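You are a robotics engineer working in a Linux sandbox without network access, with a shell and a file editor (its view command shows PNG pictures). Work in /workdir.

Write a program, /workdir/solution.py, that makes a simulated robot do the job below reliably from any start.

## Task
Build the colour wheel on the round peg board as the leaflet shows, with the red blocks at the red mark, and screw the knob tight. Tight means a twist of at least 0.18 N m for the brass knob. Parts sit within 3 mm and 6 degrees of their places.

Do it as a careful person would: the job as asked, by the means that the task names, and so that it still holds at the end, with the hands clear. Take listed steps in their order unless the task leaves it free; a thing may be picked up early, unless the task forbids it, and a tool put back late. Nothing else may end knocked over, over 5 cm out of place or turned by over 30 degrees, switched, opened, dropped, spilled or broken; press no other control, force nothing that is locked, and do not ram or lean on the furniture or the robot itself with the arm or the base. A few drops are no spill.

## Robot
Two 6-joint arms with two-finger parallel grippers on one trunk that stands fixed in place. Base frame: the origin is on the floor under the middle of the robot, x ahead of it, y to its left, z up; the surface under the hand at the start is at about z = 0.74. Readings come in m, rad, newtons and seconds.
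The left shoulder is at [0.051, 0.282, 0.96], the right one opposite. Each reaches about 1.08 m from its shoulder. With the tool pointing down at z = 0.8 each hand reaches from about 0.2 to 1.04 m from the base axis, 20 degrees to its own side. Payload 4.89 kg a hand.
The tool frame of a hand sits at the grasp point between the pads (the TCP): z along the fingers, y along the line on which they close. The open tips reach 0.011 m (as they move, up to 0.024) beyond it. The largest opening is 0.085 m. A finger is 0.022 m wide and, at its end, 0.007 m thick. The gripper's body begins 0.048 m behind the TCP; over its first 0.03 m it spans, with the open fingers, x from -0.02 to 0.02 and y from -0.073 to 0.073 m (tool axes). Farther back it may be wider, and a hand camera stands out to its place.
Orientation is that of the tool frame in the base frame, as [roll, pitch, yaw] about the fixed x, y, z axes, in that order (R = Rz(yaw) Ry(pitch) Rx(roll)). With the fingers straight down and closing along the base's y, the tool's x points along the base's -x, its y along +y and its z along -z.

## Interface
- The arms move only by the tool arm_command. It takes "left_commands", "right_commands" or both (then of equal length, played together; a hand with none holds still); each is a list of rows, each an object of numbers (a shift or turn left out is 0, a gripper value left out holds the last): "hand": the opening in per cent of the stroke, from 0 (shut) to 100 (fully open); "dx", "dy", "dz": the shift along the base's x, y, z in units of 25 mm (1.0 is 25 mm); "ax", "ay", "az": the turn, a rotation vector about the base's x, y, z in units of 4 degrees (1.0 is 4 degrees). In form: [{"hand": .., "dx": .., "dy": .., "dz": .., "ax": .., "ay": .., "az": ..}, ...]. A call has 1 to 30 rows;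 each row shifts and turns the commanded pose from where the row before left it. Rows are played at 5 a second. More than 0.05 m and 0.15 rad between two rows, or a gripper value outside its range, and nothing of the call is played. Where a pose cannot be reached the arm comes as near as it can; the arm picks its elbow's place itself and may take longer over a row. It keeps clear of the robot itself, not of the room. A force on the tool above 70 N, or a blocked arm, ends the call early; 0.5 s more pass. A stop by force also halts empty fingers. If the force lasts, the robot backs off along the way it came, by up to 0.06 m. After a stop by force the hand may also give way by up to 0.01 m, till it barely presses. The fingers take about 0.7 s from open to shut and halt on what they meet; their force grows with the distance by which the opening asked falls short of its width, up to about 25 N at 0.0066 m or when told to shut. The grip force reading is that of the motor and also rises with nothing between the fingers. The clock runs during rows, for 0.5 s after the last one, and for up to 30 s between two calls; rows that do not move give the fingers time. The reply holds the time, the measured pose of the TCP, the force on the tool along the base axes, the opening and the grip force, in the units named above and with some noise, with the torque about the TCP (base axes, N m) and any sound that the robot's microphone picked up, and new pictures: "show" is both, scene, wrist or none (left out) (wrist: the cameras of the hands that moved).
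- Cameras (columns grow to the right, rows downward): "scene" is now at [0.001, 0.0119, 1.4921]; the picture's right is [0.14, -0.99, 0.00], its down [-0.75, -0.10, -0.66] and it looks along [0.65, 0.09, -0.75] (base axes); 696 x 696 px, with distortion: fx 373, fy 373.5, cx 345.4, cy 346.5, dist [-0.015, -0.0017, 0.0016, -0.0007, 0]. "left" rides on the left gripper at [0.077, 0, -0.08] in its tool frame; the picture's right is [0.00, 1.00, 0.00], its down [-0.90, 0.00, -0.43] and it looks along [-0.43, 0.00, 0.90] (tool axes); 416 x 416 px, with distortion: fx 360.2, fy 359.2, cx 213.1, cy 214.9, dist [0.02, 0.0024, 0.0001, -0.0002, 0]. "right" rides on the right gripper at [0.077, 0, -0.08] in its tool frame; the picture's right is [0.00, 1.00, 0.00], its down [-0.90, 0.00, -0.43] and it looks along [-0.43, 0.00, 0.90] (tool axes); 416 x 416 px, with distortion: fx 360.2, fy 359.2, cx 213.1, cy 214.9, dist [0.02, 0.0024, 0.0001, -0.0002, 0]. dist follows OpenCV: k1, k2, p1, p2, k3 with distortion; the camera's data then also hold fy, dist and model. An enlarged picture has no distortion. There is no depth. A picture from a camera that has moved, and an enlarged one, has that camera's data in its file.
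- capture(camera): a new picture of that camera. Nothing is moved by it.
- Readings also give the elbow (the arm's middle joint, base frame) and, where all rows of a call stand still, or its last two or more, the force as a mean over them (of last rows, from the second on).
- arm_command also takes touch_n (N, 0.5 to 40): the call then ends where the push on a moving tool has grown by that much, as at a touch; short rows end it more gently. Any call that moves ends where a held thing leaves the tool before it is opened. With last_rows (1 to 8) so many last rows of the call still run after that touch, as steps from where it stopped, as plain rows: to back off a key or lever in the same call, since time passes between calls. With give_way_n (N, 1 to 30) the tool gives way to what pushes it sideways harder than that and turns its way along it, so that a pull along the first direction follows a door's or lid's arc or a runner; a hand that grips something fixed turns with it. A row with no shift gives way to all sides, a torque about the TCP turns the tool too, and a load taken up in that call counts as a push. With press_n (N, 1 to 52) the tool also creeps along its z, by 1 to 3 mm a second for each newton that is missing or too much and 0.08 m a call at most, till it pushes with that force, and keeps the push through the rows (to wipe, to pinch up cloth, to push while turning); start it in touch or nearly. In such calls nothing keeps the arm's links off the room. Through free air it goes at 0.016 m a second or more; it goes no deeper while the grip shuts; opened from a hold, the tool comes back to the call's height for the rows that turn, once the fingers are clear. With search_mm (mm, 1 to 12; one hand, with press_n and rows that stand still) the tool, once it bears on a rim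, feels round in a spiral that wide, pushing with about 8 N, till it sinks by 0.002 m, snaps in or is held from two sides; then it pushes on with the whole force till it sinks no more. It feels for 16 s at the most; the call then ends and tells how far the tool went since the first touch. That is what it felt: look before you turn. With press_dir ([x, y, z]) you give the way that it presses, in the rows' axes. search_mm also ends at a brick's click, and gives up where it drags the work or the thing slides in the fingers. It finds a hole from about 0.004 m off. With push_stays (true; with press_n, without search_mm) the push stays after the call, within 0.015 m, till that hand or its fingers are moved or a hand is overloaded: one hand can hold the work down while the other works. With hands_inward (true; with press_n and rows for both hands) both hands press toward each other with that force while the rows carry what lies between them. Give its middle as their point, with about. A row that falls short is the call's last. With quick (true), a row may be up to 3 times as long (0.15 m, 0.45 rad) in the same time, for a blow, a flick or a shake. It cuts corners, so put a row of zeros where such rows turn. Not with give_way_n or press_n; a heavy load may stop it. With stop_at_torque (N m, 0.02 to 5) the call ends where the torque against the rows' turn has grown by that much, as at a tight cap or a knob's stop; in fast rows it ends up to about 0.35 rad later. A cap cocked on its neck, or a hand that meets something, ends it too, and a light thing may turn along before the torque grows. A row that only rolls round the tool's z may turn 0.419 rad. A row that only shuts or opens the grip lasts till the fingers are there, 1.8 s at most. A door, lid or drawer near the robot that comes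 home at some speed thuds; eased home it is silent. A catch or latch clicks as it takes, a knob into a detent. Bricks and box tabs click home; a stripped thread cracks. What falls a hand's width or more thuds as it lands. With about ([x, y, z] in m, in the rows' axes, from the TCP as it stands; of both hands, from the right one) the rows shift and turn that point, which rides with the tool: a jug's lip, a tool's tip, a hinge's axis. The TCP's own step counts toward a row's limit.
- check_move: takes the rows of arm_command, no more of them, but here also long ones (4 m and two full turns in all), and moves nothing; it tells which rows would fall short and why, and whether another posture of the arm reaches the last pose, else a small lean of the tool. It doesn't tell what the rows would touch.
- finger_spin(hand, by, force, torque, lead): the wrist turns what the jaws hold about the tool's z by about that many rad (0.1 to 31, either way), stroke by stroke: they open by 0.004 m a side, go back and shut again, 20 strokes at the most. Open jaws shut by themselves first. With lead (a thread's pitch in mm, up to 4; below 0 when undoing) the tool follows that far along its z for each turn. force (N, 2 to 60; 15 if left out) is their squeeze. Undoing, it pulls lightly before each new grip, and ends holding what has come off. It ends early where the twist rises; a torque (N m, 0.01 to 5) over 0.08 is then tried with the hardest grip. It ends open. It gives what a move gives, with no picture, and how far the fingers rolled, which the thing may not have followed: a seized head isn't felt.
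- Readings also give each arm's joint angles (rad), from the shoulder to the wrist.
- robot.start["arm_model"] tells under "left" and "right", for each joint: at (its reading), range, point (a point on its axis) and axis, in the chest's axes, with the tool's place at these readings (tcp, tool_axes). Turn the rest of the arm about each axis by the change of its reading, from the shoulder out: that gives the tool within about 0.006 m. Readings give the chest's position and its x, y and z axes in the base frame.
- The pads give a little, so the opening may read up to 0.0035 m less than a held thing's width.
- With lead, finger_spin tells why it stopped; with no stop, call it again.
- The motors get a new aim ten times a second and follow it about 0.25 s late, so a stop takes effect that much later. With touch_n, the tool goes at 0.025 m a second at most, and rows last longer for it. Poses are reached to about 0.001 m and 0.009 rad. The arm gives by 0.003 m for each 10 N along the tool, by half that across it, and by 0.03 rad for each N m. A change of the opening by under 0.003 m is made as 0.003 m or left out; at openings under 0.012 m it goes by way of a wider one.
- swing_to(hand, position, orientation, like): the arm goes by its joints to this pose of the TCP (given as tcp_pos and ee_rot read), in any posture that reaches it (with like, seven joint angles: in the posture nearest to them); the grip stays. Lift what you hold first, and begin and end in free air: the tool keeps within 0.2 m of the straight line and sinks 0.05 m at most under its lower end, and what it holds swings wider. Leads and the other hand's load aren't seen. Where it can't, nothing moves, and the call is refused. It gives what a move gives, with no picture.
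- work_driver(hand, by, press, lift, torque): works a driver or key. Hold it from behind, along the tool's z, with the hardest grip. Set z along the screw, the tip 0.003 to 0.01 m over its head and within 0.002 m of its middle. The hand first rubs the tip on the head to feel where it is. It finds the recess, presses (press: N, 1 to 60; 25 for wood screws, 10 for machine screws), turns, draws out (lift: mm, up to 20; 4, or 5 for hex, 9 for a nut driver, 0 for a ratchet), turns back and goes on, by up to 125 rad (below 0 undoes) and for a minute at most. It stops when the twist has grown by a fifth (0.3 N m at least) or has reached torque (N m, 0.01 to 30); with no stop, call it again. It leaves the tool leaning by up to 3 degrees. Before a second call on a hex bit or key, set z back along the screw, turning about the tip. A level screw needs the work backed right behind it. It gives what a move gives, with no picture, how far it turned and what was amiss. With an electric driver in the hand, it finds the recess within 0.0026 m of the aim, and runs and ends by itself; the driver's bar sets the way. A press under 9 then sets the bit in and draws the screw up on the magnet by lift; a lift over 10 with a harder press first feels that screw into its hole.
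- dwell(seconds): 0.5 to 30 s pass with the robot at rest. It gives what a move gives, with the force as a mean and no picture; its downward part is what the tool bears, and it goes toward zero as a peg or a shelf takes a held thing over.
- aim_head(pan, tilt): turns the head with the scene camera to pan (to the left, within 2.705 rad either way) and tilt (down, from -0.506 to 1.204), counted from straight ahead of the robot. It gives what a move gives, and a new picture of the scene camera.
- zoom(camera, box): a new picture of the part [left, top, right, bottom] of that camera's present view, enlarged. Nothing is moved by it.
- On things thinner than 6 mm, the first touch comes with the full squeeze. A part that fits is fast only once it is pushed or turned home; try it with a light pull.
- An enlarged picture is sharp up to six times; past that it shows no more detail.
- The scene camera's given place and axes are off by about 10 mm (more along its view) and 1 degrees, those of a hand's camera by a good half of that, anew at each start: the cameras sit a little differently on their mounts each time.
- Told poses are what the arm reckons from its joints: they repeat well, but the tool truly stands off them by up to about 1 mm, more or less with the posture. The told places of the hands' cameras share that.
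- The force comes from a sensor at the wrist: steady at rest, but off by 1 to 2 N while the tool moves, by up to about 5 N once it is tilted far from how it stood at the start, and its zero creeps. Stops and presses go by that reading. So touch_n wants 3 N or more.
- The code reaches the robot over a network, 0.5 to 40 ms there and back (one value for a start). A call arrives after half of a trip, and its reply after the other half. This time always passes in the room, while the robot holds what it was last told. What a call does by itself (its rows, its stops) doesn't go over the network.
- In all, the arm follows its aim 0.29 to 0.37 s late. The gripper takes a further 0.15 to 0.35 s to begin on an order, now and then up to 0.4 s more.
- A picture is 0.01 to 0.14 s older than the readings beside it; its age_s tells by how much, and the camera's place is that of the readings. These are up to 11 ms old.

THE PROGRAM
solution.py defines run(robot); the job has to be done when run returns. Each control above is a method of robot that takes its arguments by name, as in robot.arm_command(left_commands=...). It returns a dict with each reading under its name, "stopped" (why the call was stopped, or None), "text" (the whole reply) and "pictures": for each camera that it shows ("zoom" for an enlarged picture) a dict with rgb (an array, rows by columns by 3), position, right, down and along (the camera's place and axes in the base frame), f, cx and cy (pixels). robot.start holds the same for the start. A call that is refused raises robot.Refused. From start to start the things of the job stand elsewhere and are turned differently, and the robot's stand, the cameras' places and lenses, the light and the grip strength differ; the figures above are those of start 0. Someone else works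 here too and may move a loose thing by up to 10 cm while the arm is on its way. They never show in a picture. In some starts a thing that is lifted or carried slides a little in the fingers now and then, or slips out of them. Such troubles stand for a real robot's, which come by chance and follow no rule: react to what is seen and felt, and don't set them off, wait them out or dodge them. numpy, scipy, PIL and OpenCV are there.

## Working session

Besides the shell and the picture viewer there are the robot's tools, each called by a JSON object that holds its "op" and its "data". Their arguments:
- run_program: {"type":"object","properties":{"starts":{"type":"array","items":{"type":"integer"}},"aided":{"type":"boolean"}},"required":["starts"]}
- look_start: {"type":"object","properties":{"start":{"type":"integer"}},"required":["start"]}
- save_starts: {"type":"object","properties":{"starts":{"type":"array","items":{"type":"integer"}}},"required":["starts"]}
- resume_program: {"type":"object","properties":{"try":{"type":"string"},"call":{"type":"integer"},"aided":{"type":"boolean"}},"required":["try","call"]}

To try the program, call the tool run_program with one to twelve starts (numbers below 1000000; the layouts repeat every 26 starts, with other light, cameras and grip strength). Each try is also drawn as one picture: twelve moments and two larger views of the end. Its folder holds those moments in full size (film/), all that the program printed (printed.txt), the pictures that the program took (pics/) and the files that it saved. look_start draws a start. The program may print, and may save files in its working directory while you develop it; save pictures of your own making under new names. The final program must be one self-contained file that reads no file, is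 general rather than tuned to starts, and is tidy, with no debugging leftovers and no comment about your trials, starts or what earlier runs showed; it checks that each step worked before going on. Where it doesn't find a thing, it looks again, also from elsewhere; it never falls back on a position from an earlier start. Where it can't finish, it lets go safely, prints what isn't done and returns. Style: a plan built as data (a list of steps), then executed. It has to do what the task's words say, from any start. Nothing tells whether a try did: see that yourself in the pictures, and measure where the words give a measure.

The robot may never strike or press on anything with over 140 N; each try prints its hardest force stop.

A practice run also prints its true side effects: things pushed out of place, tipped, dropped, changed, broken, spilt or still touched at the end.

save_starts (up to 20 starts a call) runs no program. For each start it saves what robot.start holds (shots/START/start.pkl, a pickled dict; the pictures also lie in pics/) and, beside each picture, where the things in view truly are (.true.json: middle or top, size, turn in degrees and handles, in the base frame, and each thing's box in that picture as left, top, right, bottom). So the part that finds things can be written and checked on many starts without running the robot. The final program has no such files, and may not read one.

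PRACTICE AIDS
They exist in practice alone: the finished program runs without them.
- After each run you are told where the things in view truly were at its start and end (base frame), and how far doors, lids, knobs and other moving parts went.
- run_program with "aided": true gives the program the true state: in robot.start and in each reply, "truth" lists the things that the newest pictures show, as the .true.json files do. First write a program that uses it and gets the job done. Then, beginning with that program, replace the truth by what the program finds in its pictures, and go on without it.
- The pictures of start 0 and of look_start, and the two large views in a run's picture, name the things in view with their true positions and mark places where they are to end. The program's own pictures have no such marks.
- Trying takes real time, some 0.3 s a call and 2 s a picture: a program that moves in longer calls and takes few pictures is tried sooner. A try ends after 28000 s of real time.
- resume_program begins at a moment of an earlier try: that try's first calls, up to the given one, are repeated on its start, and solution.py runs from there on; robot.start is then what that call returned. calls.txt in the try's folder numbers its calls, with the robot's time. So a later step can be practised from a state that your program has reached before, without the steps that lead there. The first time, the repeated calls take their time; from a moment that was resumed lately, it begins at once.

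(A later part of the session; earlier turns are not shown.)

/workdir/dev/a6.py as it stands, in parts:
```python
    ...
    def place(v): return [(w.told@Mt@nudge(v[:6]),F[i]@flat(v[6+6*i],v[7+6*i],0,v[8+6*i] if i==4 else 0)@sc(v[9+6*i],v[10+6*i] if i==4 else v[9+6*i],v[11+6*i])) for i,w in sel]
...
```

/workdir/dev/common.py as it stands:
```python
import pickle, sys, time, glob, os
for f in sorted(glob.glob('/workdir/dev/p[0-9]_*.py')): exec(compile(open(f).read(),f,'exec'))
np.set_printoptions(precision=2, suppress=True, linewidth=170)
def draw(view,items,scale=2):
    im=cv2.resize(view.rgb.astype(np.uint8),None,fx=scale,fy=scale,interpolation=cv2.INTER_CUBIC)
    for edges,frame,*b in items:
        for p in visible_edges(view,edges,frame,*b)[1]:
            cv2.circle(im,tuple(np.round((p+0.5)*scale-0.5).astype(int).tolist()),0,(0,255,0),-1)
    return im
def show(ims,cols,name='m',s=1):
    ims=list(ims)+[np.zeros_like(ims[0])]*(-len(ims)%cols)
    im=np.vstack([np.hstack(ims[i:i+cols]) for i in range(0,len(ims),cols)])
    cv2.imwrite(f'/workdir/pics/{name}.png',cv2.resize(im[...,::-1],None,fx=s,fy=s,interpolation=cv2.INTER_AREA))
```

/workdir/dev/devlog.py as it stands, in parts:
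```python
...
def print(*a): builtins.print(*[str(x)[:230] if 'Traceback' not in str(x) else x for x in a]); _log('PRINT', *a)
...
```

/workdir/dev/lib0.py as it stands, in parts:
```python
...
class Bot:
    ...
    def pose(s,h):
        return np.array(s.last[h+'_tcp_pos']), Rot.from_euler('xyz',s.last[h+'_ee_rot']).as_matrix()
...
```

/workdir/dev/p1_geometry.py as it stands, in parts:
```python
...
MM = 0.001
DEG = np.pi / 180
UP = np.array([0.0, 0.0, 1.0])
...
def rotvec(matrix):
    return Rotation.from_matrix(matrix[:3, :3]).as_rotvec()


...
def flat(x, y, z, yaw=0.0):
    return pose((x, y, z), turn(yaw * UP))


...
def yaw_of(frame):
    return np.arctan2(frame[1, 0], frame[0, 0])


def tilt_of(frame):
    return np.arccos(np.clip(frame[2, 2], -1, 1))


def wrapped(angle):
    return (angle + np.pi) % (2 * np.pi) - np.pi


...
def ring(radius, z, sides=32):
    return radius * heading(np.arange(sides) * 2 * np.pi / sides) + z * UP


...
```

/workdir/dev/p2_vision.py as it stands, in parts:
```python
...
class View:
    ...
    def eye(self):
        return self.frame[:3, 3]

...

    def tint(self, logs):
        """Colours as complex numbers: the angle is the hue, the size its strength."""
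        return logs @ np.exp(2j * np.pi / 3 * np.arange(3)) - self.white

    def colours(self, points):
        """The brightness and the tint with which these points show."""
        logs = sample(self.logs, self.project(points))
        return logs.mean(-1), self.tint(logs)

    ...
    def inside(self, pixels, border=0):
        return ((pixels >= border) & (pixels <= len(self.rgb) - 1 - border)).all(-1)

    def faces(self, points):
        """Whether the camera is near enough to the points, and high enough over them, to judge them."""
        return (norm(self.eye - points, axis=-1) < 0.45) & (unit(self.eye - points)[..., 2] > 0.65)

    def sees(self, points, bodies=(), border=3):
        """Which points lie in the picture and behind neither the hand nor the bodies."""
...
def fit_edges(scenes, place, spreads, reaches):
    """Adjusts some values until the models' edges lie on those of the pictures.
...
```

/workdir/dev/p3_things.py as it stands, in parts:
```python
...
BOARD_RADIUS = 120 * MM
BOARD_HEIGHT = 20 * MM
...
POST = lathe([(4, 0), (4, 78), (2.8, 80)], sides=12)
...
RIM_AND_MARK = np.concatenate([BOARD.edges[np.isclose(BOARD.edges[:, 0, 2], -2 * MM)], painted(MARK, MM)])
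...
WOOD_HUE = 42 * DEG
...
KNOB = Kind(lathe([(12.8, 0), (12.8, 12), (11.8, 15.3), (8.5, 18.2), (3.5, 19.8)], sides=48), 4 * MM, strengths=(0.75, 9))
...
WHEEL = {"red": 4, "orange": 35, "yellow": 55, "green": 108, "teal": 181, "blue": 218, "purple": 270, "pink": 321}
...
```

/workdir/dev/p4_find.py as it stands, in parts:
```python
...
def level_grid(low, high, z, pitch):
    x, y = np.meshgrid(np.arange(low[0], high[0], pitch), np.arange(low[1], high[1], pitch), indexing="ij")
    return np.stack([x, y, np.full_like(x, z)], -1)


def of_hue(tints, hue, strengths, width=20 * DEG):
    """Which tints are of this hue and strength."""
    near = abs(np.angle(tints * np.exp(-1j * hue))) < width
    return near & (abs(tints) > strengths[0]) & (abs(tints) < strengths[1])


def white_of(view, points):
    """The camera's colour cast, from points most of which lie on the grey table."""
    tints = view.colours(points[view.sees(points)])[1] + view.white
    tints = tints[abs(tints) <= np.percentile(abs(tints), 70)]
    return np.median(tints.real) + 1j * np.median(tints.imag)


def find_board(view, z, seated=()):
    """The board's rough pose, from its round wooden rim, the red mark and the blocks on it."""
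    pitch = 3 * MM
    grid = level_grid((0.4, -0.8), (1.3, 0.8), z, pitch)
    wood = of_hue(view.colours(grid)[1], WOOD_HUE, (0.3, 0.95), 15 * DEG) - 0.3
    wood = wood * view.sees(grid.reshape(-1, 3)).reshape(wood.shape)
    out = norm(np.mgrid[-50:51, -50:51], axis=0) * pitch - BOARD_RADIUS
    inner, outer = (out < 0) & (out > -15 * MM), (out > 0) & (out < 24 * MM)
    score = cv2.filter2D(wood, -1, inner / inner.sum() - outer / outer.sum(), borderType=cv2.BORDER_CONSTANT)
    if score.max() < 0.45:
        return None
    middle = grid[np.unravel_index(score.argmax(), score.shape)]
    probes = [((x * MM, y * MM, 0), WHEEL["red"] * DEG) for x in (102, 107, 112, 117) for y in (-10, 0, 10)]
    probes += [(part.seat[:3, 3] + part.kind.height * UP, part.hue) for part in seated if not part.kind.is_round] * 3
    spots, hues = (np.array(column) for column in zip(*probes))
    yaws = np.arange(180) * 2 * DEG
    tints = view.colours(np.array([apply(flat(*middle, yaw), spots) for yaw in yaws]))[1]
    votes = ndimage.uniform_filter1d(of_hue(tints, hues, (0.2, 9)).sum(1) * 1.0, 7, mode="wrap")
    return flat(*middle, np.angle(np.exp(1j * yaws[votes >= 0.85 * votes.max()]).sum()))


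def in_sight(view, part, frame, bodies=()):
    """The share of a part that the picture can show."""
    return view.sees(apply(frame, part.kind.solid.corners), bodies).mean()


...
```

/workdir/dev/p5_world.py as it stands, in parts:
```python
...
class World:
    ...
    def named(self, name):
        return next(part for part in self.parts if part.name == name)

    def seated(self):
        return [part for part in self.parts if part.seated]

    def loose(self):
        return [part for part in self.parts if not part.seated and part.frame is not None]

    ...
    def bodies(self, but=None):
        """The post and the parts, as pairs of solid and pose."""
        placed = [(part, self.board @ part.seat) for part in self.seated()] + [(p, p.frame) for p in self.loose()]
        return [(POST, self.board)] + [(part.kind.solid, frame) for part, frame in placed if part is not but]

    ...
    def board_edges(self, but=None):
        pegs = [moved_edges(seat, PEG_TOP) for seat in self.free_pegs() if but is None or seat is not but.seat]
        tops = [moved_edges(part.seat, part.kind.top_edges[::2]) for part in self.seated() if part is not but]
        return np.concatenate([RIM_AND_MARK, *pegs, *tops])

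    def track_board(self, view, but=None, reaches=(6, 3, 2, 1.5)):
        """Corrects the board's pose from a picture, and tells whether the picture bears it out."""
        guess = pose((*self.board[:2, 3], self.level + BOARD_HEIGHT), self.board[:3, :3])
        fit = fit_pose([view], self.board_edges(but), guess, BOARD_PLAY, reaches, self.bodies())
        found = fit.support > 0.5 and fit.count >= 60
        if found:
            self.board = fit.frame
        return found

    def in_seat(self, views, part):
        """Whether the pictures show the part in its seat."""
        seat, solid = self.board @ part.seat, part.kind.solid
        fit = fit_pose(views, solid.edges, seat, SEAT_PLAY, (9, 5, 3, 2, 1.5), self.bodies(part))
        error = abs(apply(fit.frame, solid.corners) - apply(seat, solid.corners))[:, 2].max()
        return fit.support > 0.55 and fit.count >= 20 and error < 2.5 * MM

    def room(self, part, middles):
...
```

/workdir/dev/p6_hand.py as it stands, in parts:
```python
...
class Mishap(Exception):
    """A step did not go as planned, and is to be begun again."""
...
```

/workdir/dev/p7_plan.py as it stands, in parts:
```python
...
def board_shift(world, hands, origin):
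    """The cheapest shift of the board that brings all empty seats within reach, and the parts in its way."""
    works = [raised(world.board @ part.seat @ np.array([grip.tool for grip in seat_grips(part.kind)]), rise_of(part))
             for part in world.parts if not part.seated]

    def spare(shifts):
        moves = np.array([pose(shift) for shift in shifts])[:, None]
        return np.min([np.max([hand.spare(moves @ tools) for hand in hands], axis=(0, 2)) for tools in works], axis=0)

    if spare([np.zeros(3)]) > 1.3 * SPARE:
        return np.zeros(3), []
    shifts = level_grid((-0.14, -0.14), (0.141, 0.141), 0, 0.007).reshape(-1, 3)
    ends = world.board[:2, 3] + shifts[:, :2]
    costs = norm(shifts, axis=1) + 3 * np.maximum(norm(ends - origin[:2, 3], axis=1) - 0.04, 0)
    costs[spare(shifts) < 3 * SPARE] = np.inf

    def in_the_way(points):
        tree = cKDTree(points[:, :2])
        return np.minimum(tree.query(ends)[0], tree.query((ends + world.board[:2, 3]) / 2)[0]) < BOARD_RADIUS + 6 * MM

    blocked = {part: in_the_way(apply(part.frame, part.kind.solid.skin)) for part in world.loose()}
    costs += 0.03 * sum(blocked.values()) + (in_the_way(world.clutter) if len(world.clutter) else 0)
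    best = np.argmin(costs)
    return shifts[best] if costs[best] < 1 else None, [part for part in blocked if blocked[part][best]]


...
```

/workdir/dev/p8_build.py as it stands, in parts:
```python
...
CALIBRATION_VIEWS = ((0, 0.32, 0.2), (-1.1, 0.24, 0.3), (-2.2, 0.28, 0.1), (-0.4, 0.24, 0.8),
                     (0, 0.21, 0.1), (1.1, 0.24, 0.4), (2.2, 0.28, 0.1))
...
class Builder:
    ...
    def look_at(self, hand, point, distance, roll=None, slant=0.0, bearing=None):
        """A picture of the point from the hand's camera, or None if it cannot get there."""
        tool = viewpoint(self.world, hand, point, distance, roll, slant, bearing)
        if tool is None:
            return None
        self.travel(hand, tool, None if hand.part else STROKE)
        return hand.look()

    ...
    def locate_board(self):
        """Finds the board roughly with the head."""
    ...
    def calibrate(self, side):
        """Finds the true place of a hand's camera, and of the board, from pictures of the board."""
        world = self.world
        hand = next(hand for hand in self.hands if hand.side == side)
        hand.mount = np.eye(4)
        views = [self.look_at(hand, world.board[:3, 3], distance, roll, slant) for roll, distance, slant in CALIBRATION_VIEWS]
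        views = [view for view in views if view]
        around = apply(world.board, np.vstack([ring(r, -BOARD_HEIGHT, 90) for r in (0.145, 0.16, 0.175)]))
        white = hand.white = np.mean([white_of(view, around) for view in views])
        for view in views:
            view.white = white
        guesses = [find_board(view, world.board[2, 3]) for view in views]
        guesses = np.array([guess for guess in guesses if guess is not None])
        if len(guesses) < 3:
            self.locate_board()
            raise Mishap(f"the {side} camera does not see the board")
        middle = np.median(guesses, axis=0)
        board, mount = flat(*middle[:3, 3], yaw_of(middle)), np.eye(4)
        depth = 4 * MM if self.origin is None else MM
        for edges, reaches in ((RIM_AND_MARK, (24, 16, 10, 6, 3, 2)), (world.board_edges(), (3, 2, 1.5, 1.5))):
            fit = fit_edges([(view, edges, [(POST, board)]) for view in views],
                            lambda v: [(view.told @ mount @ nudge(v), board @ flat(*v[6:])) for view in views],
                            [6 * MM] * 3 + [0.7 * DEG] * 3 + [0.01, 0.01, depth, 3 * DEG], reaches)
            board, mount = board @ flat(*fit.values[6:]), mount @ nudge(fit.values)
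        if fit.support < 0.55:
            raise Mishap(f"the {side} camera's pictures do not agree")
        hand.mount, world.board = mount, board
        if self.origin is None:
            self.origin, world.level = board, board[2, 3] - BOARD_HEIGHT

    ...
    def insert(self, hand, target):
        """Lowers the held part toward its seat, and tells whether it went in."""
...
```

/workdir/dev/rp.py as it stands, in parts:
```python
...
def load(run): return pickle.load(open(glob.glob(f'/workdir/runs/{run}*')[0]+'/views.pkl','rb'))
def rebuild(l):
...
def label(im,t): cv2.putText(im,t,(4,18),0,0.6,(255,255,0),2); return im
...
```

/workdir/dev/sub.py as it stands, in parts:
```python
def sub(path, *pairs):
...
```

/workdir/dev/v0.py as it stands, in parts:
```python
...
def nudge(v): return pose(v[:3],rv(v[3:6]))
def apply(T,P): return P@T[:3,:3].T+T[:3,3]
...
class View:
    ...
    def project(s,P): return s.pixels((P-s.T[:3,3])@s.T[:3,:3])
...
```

View /workdir/pics/m.png

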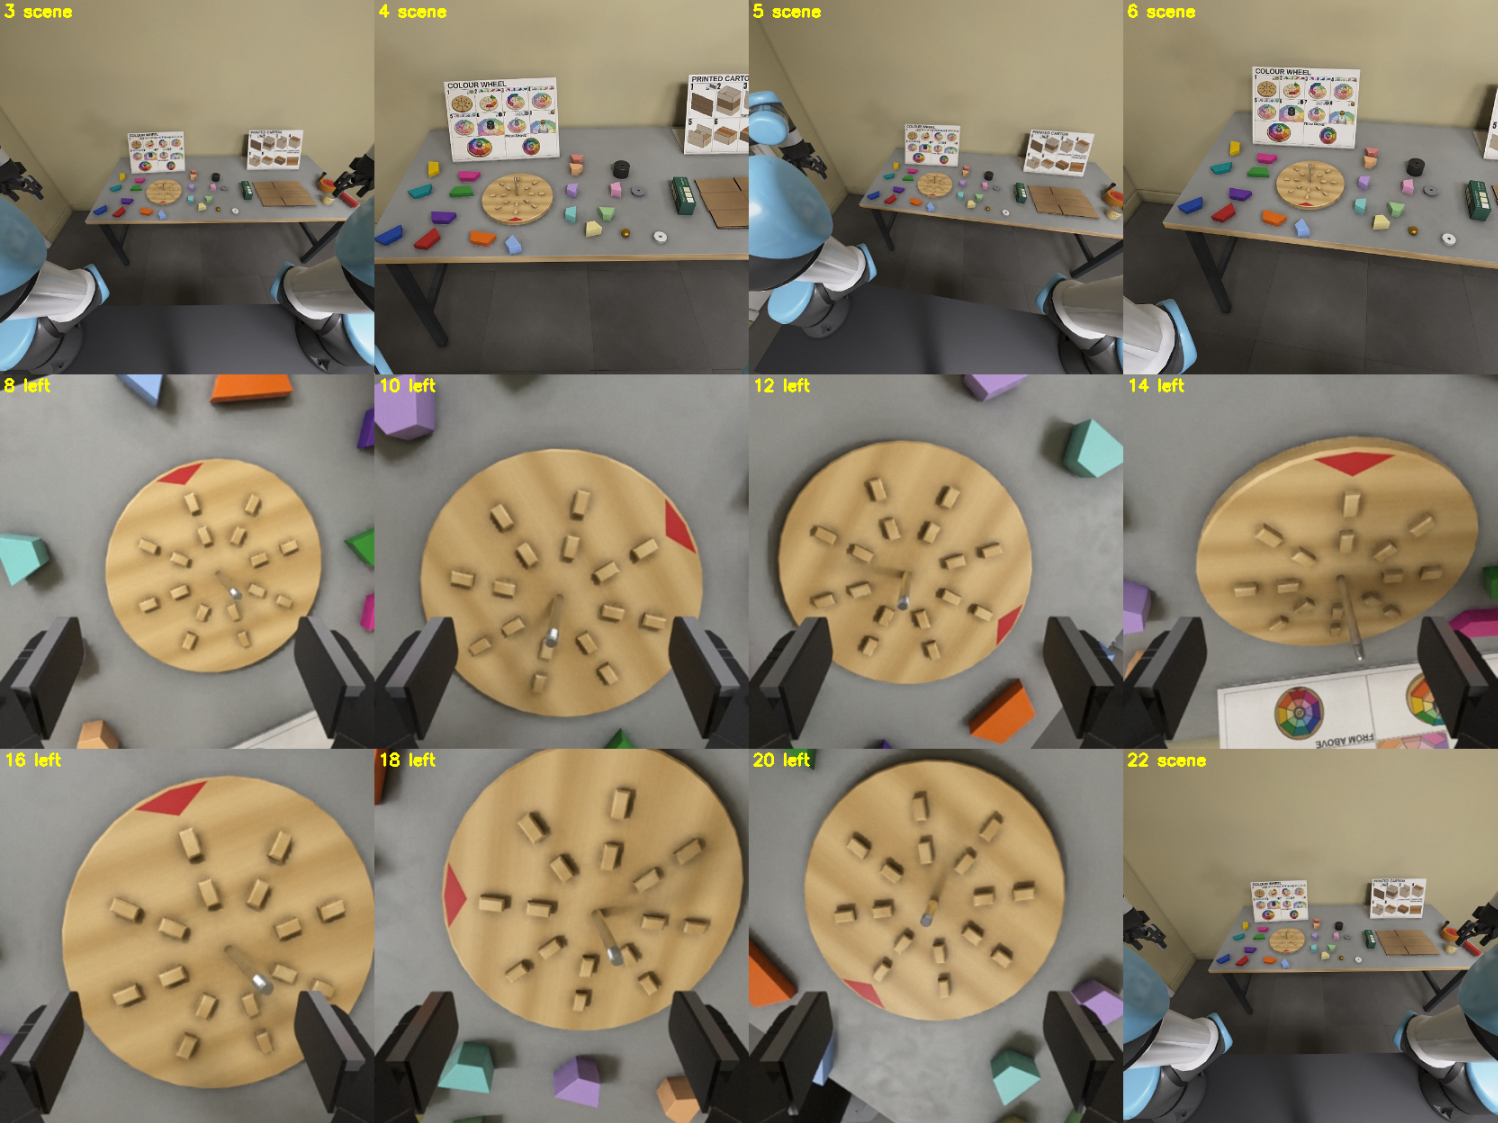

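```bash
cd /workdir/dev; ls ../runs/*/views.pkl; cat > d2.py <<'E'
from rp import *
from collections import defaultdict
for run in sys.argv[1:]:
    L=load(run); 
    for cam in ('scene','left','right'):
        wood=[]; col=defaultdict(list); wh=0j
        for l in L:
            if l['cam']!=cam or l['snap']['board'] is None: continue
            w,v,held=rebuild(l)
            if cam=='scene' or v.white==0:
                v.white=white_of(v,apply(w.board, np.vstack([ring(r, -BOARD_HEIGHT, 90) for r in (0.145, 0.16, 0.175)])))
            wh=v.white
            if not w.seated():
                pts=apply(w.board,ring(.065,0,40)); pts=pts[v.sees(pts)]
                if len(pts)>20: t=v.colours(pts)[1]; wood.append(np.median(t.real)+1j*np.median(t.imag))
            if cam=='scene': continue
            for p in w.loose():
                if tilt_of(p.frame)>DEG or not v.faces(p.frame[:3,3]): continue
                pts=apply(p.frame,ring(.008 if not p.kind.is_bored else .013,p.kind.height-(.002 if p.kind is KNOB else 0),12))
                if v.sees(pts,w.bodies(p)).all():
                    t=v.colours(pts)[1]; col[p.name].append(np.median(t.real)+1j*np.median(t.imag))
        if not wood: continue
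        f=lambda z:'%.2f/%3.0f'%(np.median(np.abs(z)),np.degrees(np.angle(np.median(np.real(z))+1j*np.median(np.imag(z))))%360) if len(z) else '   -    '
        print(run[-7:],cam[0],'wh %.2f'%abs(wh),'wood',f(wood),*(['|']+[f(col[p.name]) for p in w.parts] if cam!='scene' else []))
E
python3 d2.py 012_start0 013_start1 013_start2 013_start3 013_start4 014_start5 014_start6 014_start7 014_start8 016_start9 016_start10 2>&1 | cut -c1-230
```

```text
../runs/007_start0/views.pkl
../runs/016_start10/views.pkl
../runs/016_start9/views.pkl
Traceback (most recent call last):
  File "/workdir/dev/d2.py", line 4, in <module>
    L=load(run);
  File "/workdir/dev/rp.py", line 2, in load
    def load(run): return pickle.load(open(glob.glob(f'/workdir/runs/{run}*')[0]+'/views.pkl','rb'))
                                      ~~~~^^^^^^^^^^^^^^^^^^^^^^^^^^^^^^^^^^^^^^^^^^^^^^^^^^^^^^^^^
FileNotFoundError: [Errno 2] No such file or directory: '/workdir/runs/012_start0/views.pkl'
```

{"op": "save_starts", "data": {"starts": [26,27,28,29,30,31,32,33,34,35,36,37,52,53,54,55,56,57,58,59]}}

```text
shots/26: start.pkl, pics/000_scene.true.json, pics/000_right.true.json, pics/000_left.true.json
shots/27: start.pkl, pics/000_scene.true.json, pics/000_right.true.json, pics/000_left.true.json
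shots/28: start.pkl, pics/000_scene.true.json, pics/000_right.true.json, pics/000_left.true.json
shots/29: start.pkl, pics/000_scene.true.json, pics/000_right.true.json, pics/000_left.true.json
shots/30: start.pkl, pics/000_scene.true.json, pics/000_right.true.json, pics/000_left.true.json
shots/31: start.pkl, pics/000_scene.true.json, pics/000_right.true.json, pics/000_left.true.json
shots/32: start.pkl, pics/000_scene.true.json, pics/000_right.true.json, pics/000_left.true.json
shots/33: start.pkl, pics/000_scene.true.json, pics/000_right.true.json, pics/000_left.true.json
shots/34: start.pkl, pics/000_scene.true.json, pics/000_right.true.json, pics/000_left.true.json
shots/35: start.pkl, pics/000_scene.true.json, pics/000_right.true.json, pics/000_left.true.json
shots/36: start.pkl, pics/000_scene.true.json, pics/000_right.true.json, pics/000_left.true.json
shots/37: start.pkl, pics/000_scene.true.json, pics/000_right.true.json, pics/000_left.true.json
shots/52: start.pkl, pics/000_scene.true.json, pics/000_right.true.json, pics/000_left.true.json
shots/53: start.pkl, pics/000_scene.true.json, pics/000_right.true.json, pics/000_left.true.json
shots/54: start.pkl, pics/000_scene.true.json, pics/000_right.true.json, pics/000_left.true.json
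shots/55: start.pkl, pics/000_scene.true.json, pics/000_right.true.json, pics/000_left.true.json
shots/56: start.pkl, pics/000_scene.true.json, pics/000_right.true.json, pics/000_left.true.json
shots/57: start.pkl, pics/000_scene.true.json, pics/000_right.true.json, pics/000_left.true.json
shots/58: start.pkl, pics/000_scene.true.json, pics/000_right.true.json, pics/000_left.true.json
shots/59: start.pkl, pics/000_scene.true.json, pics/000_right.true.json, pics/000_left.true.json
```

{"op": "save_starts", "data": {"starts": [60,61,62,63,78,79,80,81,82,83,84,85,86,87,88,89,104,105,106,107]}}

```text
shots/60: start.pkl, pics/000_scene.true.json, pics/000_right.true.json, pics/000_left.true.json
shots/61: start.pkl, pics/000_scene.true.json, pics/000_right.true.json, pics/000_left.true.json
shots/62: start.pkl, pics/000_scene.true.json, pics/000_right.true.json, pics/000_left.true.json
shots/63: start.pkl, pics/000_scene.true.json, pics/000_right.true.json, pics/000_left.true.json
shots/78: start.pkl, pics/000_scene.true.json, pics/000_right.true.json, pics/000_left.true.json
shots/79: start.pkl, pics/000_scene.true.json, pics/000_right.true.json, pics/000_left.true.json
shots/80: start.pkl, pics/000_scene.true.json, pics/000_right.true.json, pics/000_left.true.json
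shots/81: start.pkl, pics/000_scene.true.json, pics/000_right.true.json, pics/000_left.true.json
shots/82: start.pkl, pics/000_scene.true.json, pics/000_right.true.json, pics/000_left.true.json
shots/83: start.pkl, pics/000_scene.true.json, pics/000_right.true.json, pics/000_left.true.json
shots/84: start.pkl, pics/000_scene.true.json, pics/000_right.true.json, pics/000_left.true.json
shots/85: start.pkl, pics/000_scene.true.json, pics/000_right.true.json, pics/000_left.true.json
shots/86: start.pkl, pics/000_scene.true.json, pics/000_right.true.json, pics/000_left.true.json
shots/87: start.pkl, pics/000_scene.true.json, pics/000_right.true.json, pics/000_left.true.json
shots/88: start.pkl, pics/000_scene.true.json, pics/000_right.true.json, pics/000_left.true.json
shots/89: start.pkl, pics/000_scene.true.json, pics/000_right.true.json, pics/000_left.true.json
shots/104: start.pkl, pics/000_scene.true.json, pics/000_right.true.json, pics/000_left.true.json
shots/105: start.pkl, pics/000_scene.true.json, pics/000_right.true.json, pics/000_left.true.json
shots/106: start.pkl, pics/000_scene.true.json, pics/000_right.true.json, pics/000_left.true.json
shots/107: start.pkl, pics/000_scene.true.json, pics/000_right.true.json, pics/000_left.true.json
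```

```bash
cd /workdir/dev; python3 d2.py 016_start9 016_start10 2>&1 | cut -c1-250; python3 -c "
import json; d=json.load(open('../shots/10/pics/000_left.true.json')); print(d['things'][:2])"
```

```text
_start9 s wh 0.07 wood 0.48/ 41
_start9 l wh 0.06 wood 0.47/ 41 | 1.18/360 1.23/ 31 2.17/ 56 0.78/115 1.17/182 1.07/219 0.75/272 1.04/319 0.50/  8 0.51/ 34    -     0.14/119 0.40/182 0.41/217 0.32/268 0.31/329 0.06/ 14 0.06/234 0.02/ 14 1.36/ 49
_start9 r wh 0.12 wood 0.47/ 41 |    -        -        -        -        -        -        -        -        -     0.50/ 34 0.38/ 53 0.27/108 0.43/182 0.44/217    -     0.29/317 0.06/ 37    -     0.01/316 1.44/ 49
start10 s wh 0.04 wood 0.47/ 42
start10 l wh 0.05 wood 0.45/ 41 |    -        -        -        -        -        -        -        -        -        -        -        -        -        -        -        -        -        -        -        -    
[{'name': 'round peg board', 'centre': [0.816, 0.158, 0.79], 'size': [0.24, 0.24, 0.1], 'yaw': -88.0, 'tilt': 0, 'foot_top_z': [0.74, 0.84], 'box': [38, 200, 227, 359]}, {'name': 'deep red block', 'centre': [0.637, 0.406, 0.749], 'size': [0.082, 0.036, 0.018], 'yaw': -33.0, 'tilt': 0, 'foot_top_z': [0.74, 0.758], 'box': [316, 122, 389, 192]}]
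```

```bash
cd /workdir/dev; python3 - <<'E'
from rp import *
L=load('016_start10')
for l in L[1:11]:
    w,v,_=rebuild(l); v.white=0.03+0.038j
    z=.76; pitch=3*MM
    grid = level_grid((0.4, -0.8), (1.3, 0.8), z, pitch)
    wood = of_hue(v.colours(grid)[1], WOOD_HUE, (0.3, 0.95), 15 * DEG) - 0.3
    wood = wood * v.sees(grid.reshape(-1, 3)).reshape(wood.shape)
    out = norm(np.mgrid[-50:51, -50:51], axis=0) * pitch - BOARD_RADIUS
    inner, outer = (out < 0) & (out > -15 * MM), (out > 0) & (out < 24 * MM)
    score = cv2.filter2D(wood, -1, inner / inner.sum() - outer / outer.sum(), borderType=cv2.BORDER_CONSTANT)
    t=v.colours(np.array([.816,.158,.76])+ring(.11,0,12))[1]
    print(l['n'],l['cam'],'%.2f'%score.max(),grid[np.unravel_index(score.argmax(), score.shape)],abs(t),np.angle(t,deg=True).round())
E
```

```text
4 scene 0.89 [0.8  0.13 0.76] [0.03 0.01 0.02 0.01 0.   0.49 0.43 0.51 0.51 0.39 0.53 0.45] [  14.  -78.  -80. -104.  -12.   41.   41.   41.   40.   40.   41.   40.]
5 scene 0.88 [0.8  0.13 0.76] [0.23 0.04 0.01 0.01 0.04 0.42 0.46 0.47 0.46 0.43 0.49 0.42] [  37.   23.  -61. -121.   25.   39.   39.   41.   40.   40.   41.   40.]
6 scene 0.88 [0.8  0.13 0.76] [0.15 0.01 0.02 0.02 0.   0.44 0.44 0.47 0.46 0.37 0.49 0.47] [  35.  -71.  -84. -110. -104.   40.   41.   41.   40.   40.   41.   41.]
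8 left 0.38 [0.8  0.15 0.76] [0.01 0.06 0.02 0.01 0.25 0.39 1.11 0.38 0.38 0.46 0.06 0.01] [ 46.  23.  24.  28.  40.  42.   0.  42.  42.  41.  33. -47.]
10 left 0.27 [0.84 0.14 0.76] [0.16 0.03 0.01 0.02 0.26 0.02 0.06 0.37 0.39 0.53 0.43 0.02] [  30.   48. -120. -158.   34. -136.   30.   42.   42.   41.   40.   49.]
12 left 0.34 [0.81 0.16 0.76] [0.51 0.18 0.01 0.02 0.02 0.02 0.02 0.06 0.33 0.46 0.47 0.48] [  41.   42.   -4. -153. -151. -135. -126.   32.   40.   41.   42.   41.]
14 left 0.33 [0.81 0.17 0.76] [0.02 0.03 0.04 0.11 0.03 0.3  0.77 0.41 0.41 0.14 0.01 0.  ] [51. 34. 28. 49. 49. 37. 19. 42. 42. 35. 48. 71.]
16 left 0.26 [0.8  0.18 0.76] [0.02 0.04 0.01 0.48 0.01 0.   0.47 0.36 0.37 0.38 0.   0.03] [  43.  -54.   56.   41. -154. -100.   32.   41.   42.   36.   44.   45.]
18 left 0.29 [0.81 0.18 0.76] [0.   0.17 0.13 0.46 0.34 0.2  0.21 0.05 0.01 0.02 0.01 0.06] [ -59.   41.   44.   41.   38.   38.   34.   39. -136. -123.   44.   33.]
20 left 0.34 [0.81 0.15 0.76] [0.42 0.5  0.5  0.22 0.13 0.02 0.01 0.03 0.02 0.02 0.   0.1 ] [  41.   41.   40.   38.   36.   20.  -93. -121. -123. -124.  -15.   40.]
```

```bash
cd /workdir/dev; python3 - <<'E'
from rp import *
for r in ('016_start10','016_start9'):
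  L=load(r)
  for l in L[3:6]:
    p=l['pic']; print(r,l['n'],p['rgb'].shape,{k:(np.round(v,3) if not isinstance(v,str) else v) for k,v in p.items() if k!='rgb'}, l.get('state',{}).get('left_tcp_pos'))
L=load('016_start10'); ims=[]
for l in L[4:10]:
    w,v,_=rebuild(l); ims.append(draw(v,[(w.board_edges(),flat(.816,.158,.76,-178*DEG))],1))
show(ims,3)
import collections
for c in ('scene','left','right'):
    S=[pickle.load(open(f,'rb'))['pictures'][c] for f in sorted(glob.glob('../shots/*/start.pkl'))]
    print(c,collections.Counter((s['rgb'].shape,s.get('model')) for s in S),'f',np.percentile([s['f'] for s in S],[0,50,100]),'dist',np.min([s['dist'] for s in S],0),np.max([s['dist'] for s in S],0))
E
```

```text
016_start10 6 (696, 696, 3) {'position': array([0.01, 0.01, 1.5 ]), 'right': array([ 0.15, -0.99,  0.  ]), 'down': array([-0.68, -0.1 , -0.72]), 'along': array([ 0.72,  0.11, -0.69]), 'f': np.float64(582.3), 'cx': np.float64(347.1), 'cy': np.float64(349.3), 'age_s': np.float64(0.111)} None
016_start10 8 (416, 416, 3) {'position': array([0.71, 0.12, 1.07]), 'right': array([0.32, 0.94, 0.13]), 'down': array([ 0.91, -0.34,  0.22]), 'along': array([ 0.25,  0.04, -0.97]), 'f': np.float64(360.2), 'cx': np.float64(213.1), 'cy': np.float64(214.9), 'fy': np.float64(359.2), 'dist': array([ 0.02,  0.  ,  0.  , -0.  ,  0.  ]), 'model': 'radial', 'age_s': np.float64(0.107)} [0.7691, 0.1101, 0.988]
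016_start10 10 (416, 416, 3) {'position': array([0.76, 0.09, 0.99]), 'right': array([-0.86,  0.51, -0.04]), 'down': array([0.48, 0.84, 0.25]), 'along': array([ 0.17,  0.2 , -0.97]), 'f': np.float64(360.2), 'cx': np.float64(213.1), 'cy': np.float64(214.9), 'fy': np.float64(359.2), 'dist': array([ 0.02,  0.  ,  0.  , -0.  ,  0.  ]), 'model': 'radial', 'age_s': np.float64(0.102)} [0.7893, 0.1337, 0.9125]
016_start9 6 (696, 696, 3) {'position': array([0.01, 0.02, 1.5 ]), 'right': array([ 0.25, -0.97,  0.  ]), 'down': array([-0.63, -0.16, -0.76]), 'along': array([ 0.73,  0.19, -0.66]), 'f': np.float64(608.0), 'cx': np.float64(347.2), 'cy': np.float64(349.2), 'age_s': np.float64(0.038)} None
016_start9 8 (416, 416, 3) {'position': array([0.76, 0.25, 1.07]), 'right': array([ 0.01,  1.  , -0.04]), 'down': array([0.97, 0.01, 0.26]), 'along': array([ 0.26, -0.04, -0.97]), 'f': np.float64(360.2), 'cx': np.float64(213.1), 'cy': np.float64(214.9), 'fy': np.float64(359.2), 'dist': array([ 0.02,  0.  ,  0.  , -0.  ,  0.  ]), 'model': 'radial', 'age_s': np.float64(0.048)} [0.8186, 0.2404, 0.9774]
016_start9 10 (416, 416, 3) {'position': array([0.82, 0.17, 0.99]), 'right': array([-0.87,  0.49,  0.04]), 'down': array([0.48, 0.84, 0.26]), 'along': array([ 0.09,  0.24, -0.96]), 'f': np.float64(360.2), 'cx': np.float64(213.1), 'cy': np.float64(214.9), 'fy': np.float64(359.2), 'dist': array([ 0.02,  0.  ,  0.  , -0.  ,  0.  ]), 'model': 'radial', 'age_s': np.float64(0.046)} [0.8467, 0.2273, 0.8997]
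scene Counter({((696, 696, 3), 'radial'): 52}) f [288.   344.05 380.4 ] dist [-0.01 -0.    0.   -0.    0.  ] [-0.01 -0.    0.   -0.    0.  ]
left Counter({((416, 416, 3), 'radial'): 52}) f [360.2 360.2 360.2] dist [ 0.02  0.    0.   -0.    0.  ] [ 0.02  0.    0.   -0.    0.  ]
right Counter({((416, 416, 3), 'radial'): 52}) f [360.2 360.2 360.2] dist [ 0.02  0.    0.   -0.    0.  ] [ 0.02  0.    0.   -0.    0.  ]
```

View /workdir/pics/m.png

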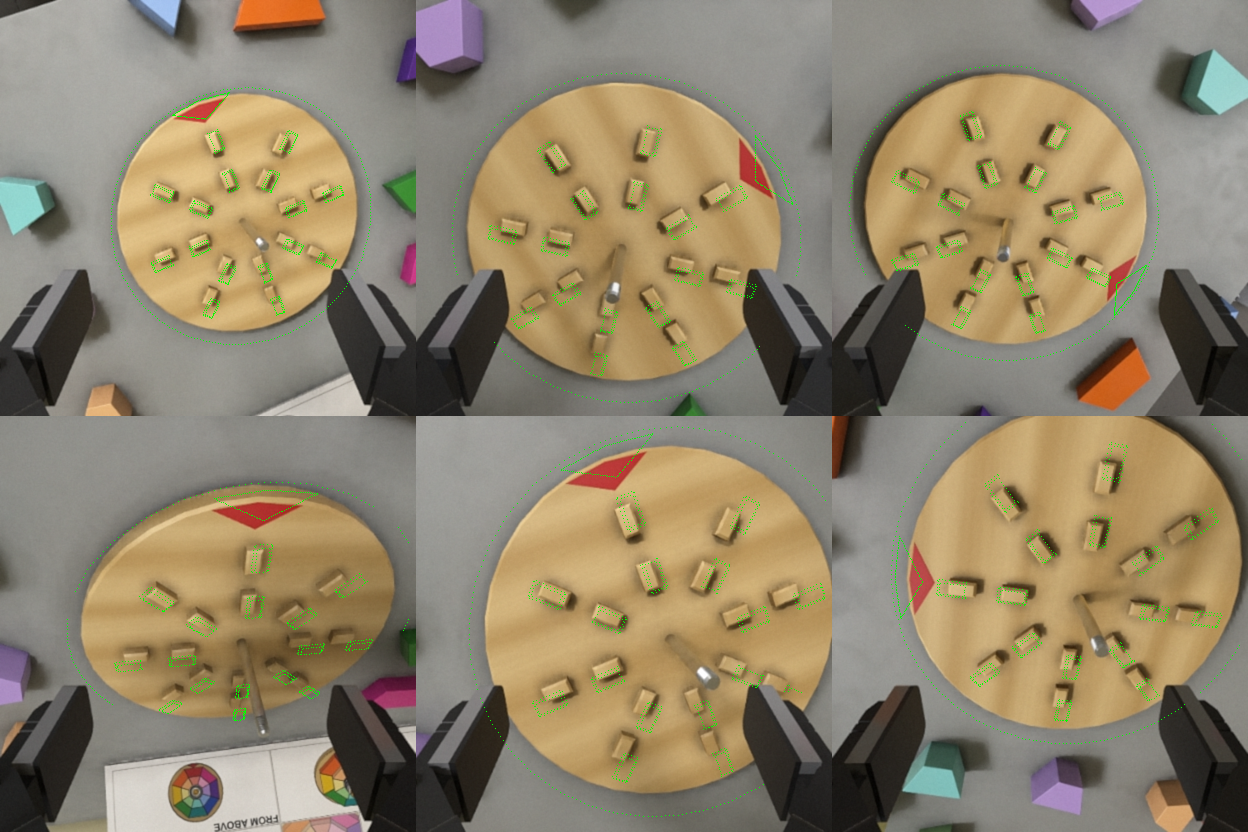

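```bash
cd /workdir/runs; grep -h CAL 01[2346]*/log.txt | cut -c1-150
```

```text
[20 24s] CAL left [-1.77  1.39 -9.  ] mm [ 0.14  0.58 -0.38] deg board [852.39 174.66 760.37] 176.56 sup 0.83
[35 43s] CAL right [ 3.84  0.45 19.6 ] mm [ 0.62 -0.23  0.39] deg board [851.89 174.45 759.99] 176.57 sup 0.83
[20 22s] CAL left [-0.97 -1.7  -0.07] mm [ 0.34 -0.02  0.54] deg board [839.55  11.46 760.29] 179.53 sup 0.85
[35 40s] CAL right [ 0.97  4.55 -3.69] mm [-0.11 -0.39  0.3 ] deg board [839.58  10.86 759.  ] 179.53 sup 0.82
[20 22s] CAL left [-1.12 -0.85 11.48] mm [-0.31 -0.07  0.31] deg board [907.63 130.05 760.4 ] 179.58 sup 0.83
[35 41s] CAL right [ 6.07 -0.71 -5.87] mm [-0.15 -0.21  0.13] deg board [905.75 130.63 758.45] 179.57 sup 0.85
[20 22s] CAL left [-3.43 -3.01 -8.4 ] mm [0.41 0.04 0.2 ] deg board [877.14  63.55 760.35] -179.90 sup 0.82
[35 40s] CAL right [ 3.99 -8.24  0.78] mm [ 0.79 -0.44 -0.04] deg board [877.45  62.09 759.87] 179.93 sup 0.84
[20 22s] CAL left [-9.15 -0.99  6.37] mm [ 0.35 -0.33  0.05] deg board [862.09  46.83 760.14] 0.45 sup 0.83
[35 41s] CAL right [ 0.6   6.62 -3.92] mm [0.14 0.02 0.56] deg board [861.56  46.6  759.39] 0.26 sup 0.85
[20 23s] CAL left [-4.71 -1.2   5.55] mm [-0.59  0.18  0.24] deg board [857.62   8.12 760.19] 176.33 sup 0.85
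[35 42s] CAL right [ 2.52 -0.7   4.89] mm [ 0.28  0.52 -0.15] deg board [858.57   7.54 760.46] 176.07 sup 0.84
[20 22s] CAL left [ 1.06  0.87 -8.38] mm [ 0.69 -0.13 -0.13] deg board [849.75 114.18 759.2 ] 89.17 sup 0.85
[35 40s] CAL right [-1.14 -3.46  0.34] mm [ 0.51  0.02 -0.41] deg board [850.19 114.59 759.72] 89.26 sup 0.82
[20 22s] CAL left [-4.01  0.49 -4.12] mm [-0.75  0.19  0.18] deg board [831.87 175.68 760.13] -179.57 sup 0.83
[35 41s] CAL right [ 4.26 -1.48  5.18] mm [0.38 0.02 0.62] deg board [832.07 175.46 759.45] -179.61 sup 0.80
[20 21s] CAL left [0.61 0.68 1.11] mm [-0.15 -0.44 -0.35] deg board [830.89 219.87 759.9 ] -179.94 sup 0.84
[35 39s] CAL right [5.3  0.13 0.5 ] mm [ 0.29 -0.35 -0.11] deg board [830.59 220.23 760.93] 179.99 sup 0.84
```

```bash
cd /workdir/dev; python3 - <<'E'
from sub import sub
sub('p4_find.py',
(("def find_board(view, z, seated=()):","    probes = [((x * MM"),'''def find_rim(view, z):
    """How well the best place for the board's round wooden rim fits the picture, and that place."""
    pitch = 3 * MM
    grid = level_grid((0.4, -0.8), (1.3, 0.8), z, pitch)
    wood = of_hue(view.colours(grid)[1], WOOD_HUE, (0.25, 0.95), 15 * DEG) - 0.3
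    wood = wood * view.sees(grid.reshape(-1, 3)).reshape(wood.shape)
    out = norm(np.mgrid[-50:51, -50:51], axis=0) * pitch - BOARD_RADIUS
    inner, outer = (out < 0) & (out > -15 * MM), (out > 0) & (out < 24 * MM)
    score = cv2.filter2D(wood, -1, inner / inner.sum() - outer / outer.sum(), borderType=cv2.BORDER_CONSTANT)
    return score.max(), grid[np.unravel_index(score.argmax(), score.shape)]


def find_board(view, z, seated=()):
    """The board's rough pose, from its rim, the red mark and the blocks on it; or None."""
    score, middle = find_rim(view, z)
    if score < 0.45:
        return None
'''),
("def in_sight(view, part",'''def rough_mount(views, z):
    """The shift of a camera from its told place with which its pictures show the board in one size and place."""
    def rims(depth):
        return [find_rim(view.remounted(pose(depth * UP)), z) for view in views]

    depth = max(np.arange(-40, 41, 8) * MM, key=lambda depth: sum(score for score, _ in rims(depth)))
    middles = np.array([middle[:2] for _, middle in rims(depth)])
    slopes = np.vstack([np.hstack([np.eye(2), -view.told[:2, :2]]) for view in views])
    return pose((*np.linalg.lstsq(slopes, middles.ravel(), rcond=None)[0][2:], depth))


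def in_sight(view, part'''))
sub('p2_vision.py',
("""    def tint(self, logs):""","""    def remounted(self, mount):
        self.frame = self.told @ mount
        return self

    def tint(self, logs):"""))
sub('p8_build.py',
(("        hand.mount = np.eye(4)\n        views = [self.look_at(hand, world.board","        if self.origin is None:\n            self.origin, world.level"),
'''        views = [self.look_at(hand, world.board[:3, 3], distance, roll, slant)
                 for roll, distance, slant in CALIBRATION_VIEWS]
        found = world.calibrate([view for view in views if view], level_known=self.origin is not None)
        if found is None:
            self.locate_board()
            raise Mishap(f"the {side} camera's pictures of the board do not agree")
        hand.mount, hand.white = found
'''),
("self.origin, world.level = board, board[2, 3] - BOARD_HEIGHT","self.origin, world.level = world.board, world.board[2, 3] - BOARD_HEIGHT"))
sub('p5_world.py',
("    def track_board(self",'''    def calibrate(self, views, level_known):
        """Corrects the board's pose from one camera's pictures, and tells that camera's mount and colour cast."""
        around = apply(self.board, np.vstack([ring(r, -BOARD_HEIGHT, 90) for r in (0.15, 0.165, 0.18)]))
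        white, z = np.mean([white_of(view, around) for view in views]), self.board[2, 3]
        for view in views:
            view.white = white
        mount = rough_mount(views, z)
        guesses = [guess for view in views if (guess := find_board(view.remounted(mount), z)) is not None]
        if len(guesses) < 3:
            return None
        middle = np.median(guesses, axis=0)
        board = flat(*middle[:3, 3], yaw_of(middle))
        spreads = [6 * MM] * 3 + [0.7 * DEG] * 3 + [0.01, 0.01, MM if level_known else 4 * MM, 3 * DEG]
        for edges, reaches in ((RIM_AND_MARK, (24, 16, 10, 6, 3, 2)), (self.board_edges(), (3, 2, 1.5, 1.5))):
            fit = fit_edges([(view, edges, [(POST, board)]) for view in views],
                            lambda v: [(view.told @ mount @ nudge(v), board @ flat(*v[6:])) for view in views],
                            spreads, reaches)
            board, mount = board @ flat(*fit.values[6:]), mount @ nudge(fit.values)
        if fit.support < 0.55:
            return None
        self.board = board
        return mount, white

    def track_board(self'''),
("""        error = abs(apply(fit.frame, solid.corners) - apply(seat, solid.corners))[:, 2].max()
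        return fit.support > 0.55 and fit.count >= 20 and error < 2.5 * MM
""","""        lifts = (apply(fit.frame, solid.corners) - apply(seat, solid.corners))[:, 2]
        is_down = -6 * MM < lifts.min() and lifts.max() < (4 * MM if part.kind.is_round else 2.5 * MM)
        return fit.support > 0.55 and fit.count >= 20 and is_down
"""))
sub('p7_plan.py',("for part in world.parts if not part.seated]\n\n    def spare","for part in world.parts if not part.seated or part.kind is KNOB]\n\n    def spare"))
E
cat > d3.py <<'E'
"""calibration under added mount errors"""
from rp import *
rng=np.random.default_rng(1)
for run,cam,lo,hi in (('016_start10','left',8,20),('016_start9','left',8,20),('016_start9','right',22,35)):
    ls=[l for l in load(run) if l['cam']==cam and lo<=l['n']<=hi]; ref=None
    for k in range(9):
        ws=[rebuild(l) for l in ls]; w=ws[0][0]; views=[x[1] for x in ws]
        if k:
            want=nudge(np.r_[rng.normal(size=2)*9*MM,rng.choice([-1,1])*rng.uniform(20,38)*MM,rng.normal(size=3)*1.2*DEG])
            for v in views: v.told=v.told@ref[0]@inv(want); v.frame=v.told
        t=time.time(); r=w.calibrate(views,cam=='right')
        if r is None: print(run,cam,k,'FAIL',want[:3,3]*1e3 if k else ''); continue
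        if not k: ref=r[0],w.board; print(run,cam,len(views),r[0][:3,3]*1e3,rotvec(r[0])/DEG,w.board[:3,3]*1e3,yaw_of(w.board)/DEG,'%.1fs'%(time.time()-t))
        else: e=inv(want)@r[0]; print('   ',want[:3,3]*1e3,'err',e[:3,3]*1e3,rotvec(e)/DEG,(w.board-ref[1])[:3,3]*1e3)
E
python3 d3.py
```

```text
016_start10 left 7 [ -0.41   2.94 -27.14] [-0.27  0.35 -0.1 ] [816.26 157.79 760.37] -177.77053043542335 4.5s
    [  3.11   7.39 -37.08] err [ 0. -0. -0.] [-0.   -0.    0.01] [ 0. -0.  0.]
    [  5.23   3.28 -20.5 ] err [-0. -0. -0.] [-0.   -0.    0.01] [ 0. -0.  0.]
    [ -1.47  -4.34 -22.41] err [-0.01 -0.   -0.  ] [ 0.  0. -0.] [-0. -0.  0.]
    [  0.07  -2.48 -28.73] err [-0.   -0.01  0.  ] [-0.   -0.    0.01] [ 0.01 -0.    0.  ]
    [-1.57 -3.8  37.46] err [ 0.02 -0.   -0.  ] [-0.   -0.    0.01] [ 0.01 -0.    0.  ]
    [ -3.4   18.38 -36.51] err [ 0.01 -0.01  0.  ] [-0.   -0.    0.01] [ 0.01 -0.01  0.  ]
    [ 1.51  0.98 30.67] err [-0.01  0.   -0.  ] [ 0.  0. -0.] [-0.  0.  0.]
    [ 0.86  0.32 22.66] err [-0. -0.  0.] [-0.  0. -0.] [-0.  0. -0.]
016_start9 left 7 [0.61 0.68 1.11] [-0.15 -0.44 -0.35] [830.89 219.87 759.9 ] -179.94318690697477 3.7s
    [ -7.36   6.58 -21.47] err [ 0.  0. -0.] [ 0. -0.  0.] [-0.  0.  0.]
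    [-11.24  -2.83 -20.13] err [0. 0. 0.] [ 0. -0.  0.] [-0.  0. -0.]
    [ 1.8  -4.2  34.49] err [-0.01 -0.   -0.  ] [-0.    0.   -0.01] [ 0. -0.  0.]
    [-2.68 -7.3  30.61] err [ 0. -0.  0.] [-0. -0.  0.] [-0.  0. -0.]
    [-13.34  -0.99 -24.42] err [0. 0. 0.] [ 0. -0.  0.] [-0.  0. -0.]
    [ 7.95  6.12 22.96] err [-0. -0.  0.] [-0.  0. -0.] [ 0. -0. -0.]
    [ 7.89  2.31 24.72] err [-0. -0.  0.] [-0.  0. -0.] [ 0. -0. -0.]
    [  0.3  -12.83 -31.77] err [ 0. -0.  0.] [-0. -0.  0.] [-0.  0. -0.]
016_start9 right 7 [5.3  0.13 0.5 ] [ 0.29 -0.35 -0.11] [830.59 220.23 760.93] 179.98654888110676 3.8s
    [ 6.02 10.97 23.53] err [ 0.    0.   -0.01] [ 0. -0.  0.] [-0.   -0.    0.01]
    [-6.2   1.3  33.74] err [-0. -0.  0.] [-0.  0. -0.] [ 0.  0. -0.]
    [-6.43  4.23 30.56] err [ 0. -0.  0.] [-0.   -0.    0.01] [-0.  0. -0.]
    [  5.55  22.93 -21.98] err [ 0.    0.   -0.01] [ 0. -0.  0.] [-0.   -0.    0.01]
    [ -4.55  -3.13 -33.94] err [ 0.  0. -0.] [ 0. -0.  0.] [-0.  0.  0.]
    [-2.88 -8.55 29.01] err [-0.  0. -0.] [ 0.    0.   -0.01] [-0. -0.  0.]
    [ -0.48  -0.49 -25.31] err [ 0.  0. -0.] [ 0. -0. -0.] [-0. -0.  0.]
    [-10.43   7.5   25.31] err [ 0.  0. -0.] [ 0. -0.  0.] [-0. -0.  0.]
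```

```bash
cd /workdir/dev; cat > d4.py <<'E'
from common import *
import json
from collections import defaultdict
S=defaultdict(list)
for d in sorted(glob.glob('../shots/*')):
    st=pickle.load(open(d+'/start.pkl','rb'))
    for c in ('left','right'):
        v=View(st['pictures'][c],np.eye(4)); th=json.load(open(f'{d}/pics/000_{c}.true.json'))['things']
        pts=level_grid((.62,-.35),(1.0,.5),.74,.01).reshape(-1,3); pts=pts[v.inside(v.project(pts),5)&(v.project(pts)[:,1]<270)]
        if len(pts)<200: continue
        v.white=white_of(v,pts); S['white'].append((abs(v.white),0,0,d[9:]+c[0])); S['grain'].append((v.grain,0,0,d[9:]+c[0]))
        for t in th:
            x0,y0,x1,y1=t['box']
            if 'block' not in t['name'] or min(x0,y0)<3 or x1>412 or y1>265: continue
            x,y=(x0+x1)//2,(y0+y1)//2; r=max(3,min(x1-x0,y1-y0)//5)
            tt=v.tint(v.logs[y-r:y+r,x-r:x+r]).ravel(); m=np.median(tt.real)+1j*np.median(tt.imag)
            S[t['name']].append((abs(m),wrapped(np.angle(m)-WHEEL[t['name'].split()[1]]*DEG)/DEG,np.median(v.rgb[y-r:y+r,x-r:x+r].max(-1)),d[9:]+c[0]))
for k,a in sorted(S.items()):
    b=np.array([x[:3] for x in a]); print('%-18s n%3d'%(k,len(a)),'str',np.percentile(b[:,0],[0,10,50,90,100]),'hue',np.percentile(b[:,1],[0,10,50,90,100]).round(),'max',np.percentile(b[:,2],[50,100]),a[b[:,0].argmin()][3])
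E
python3 d4.py; python3 - <<'E'
import sys; sys.path.insert(0,'/workdir/dev')
from rp import *
ims=[]
for l in load('016_start9'):
    if l['cam']=='scene': continue
    w,v,held=rebuild(l); p=w.named('pale green block')
    if p.frame is not None and not p.seated and v.sees(p.middle(p.frame)[None])[0]:
        t=v.colours(apply(p.frame,ring(.008,.031,12)))[1].mean(); ims.append(label(l['pic']['rgb'].copy(),'%d %s %.2f %.0f'%(l['n'],l['cam'][0],abs(t),np.angle(t,deg=True))))
show(ims[:10],5,s=.7)
E
```

```text
Traceback (most recent call last):
  File "/workdir/dev/d4.py", line 13, in <module>
    x0,y0,x1,y1=t['box']
                ~^^^^^^^
KeyError: 'box'
```

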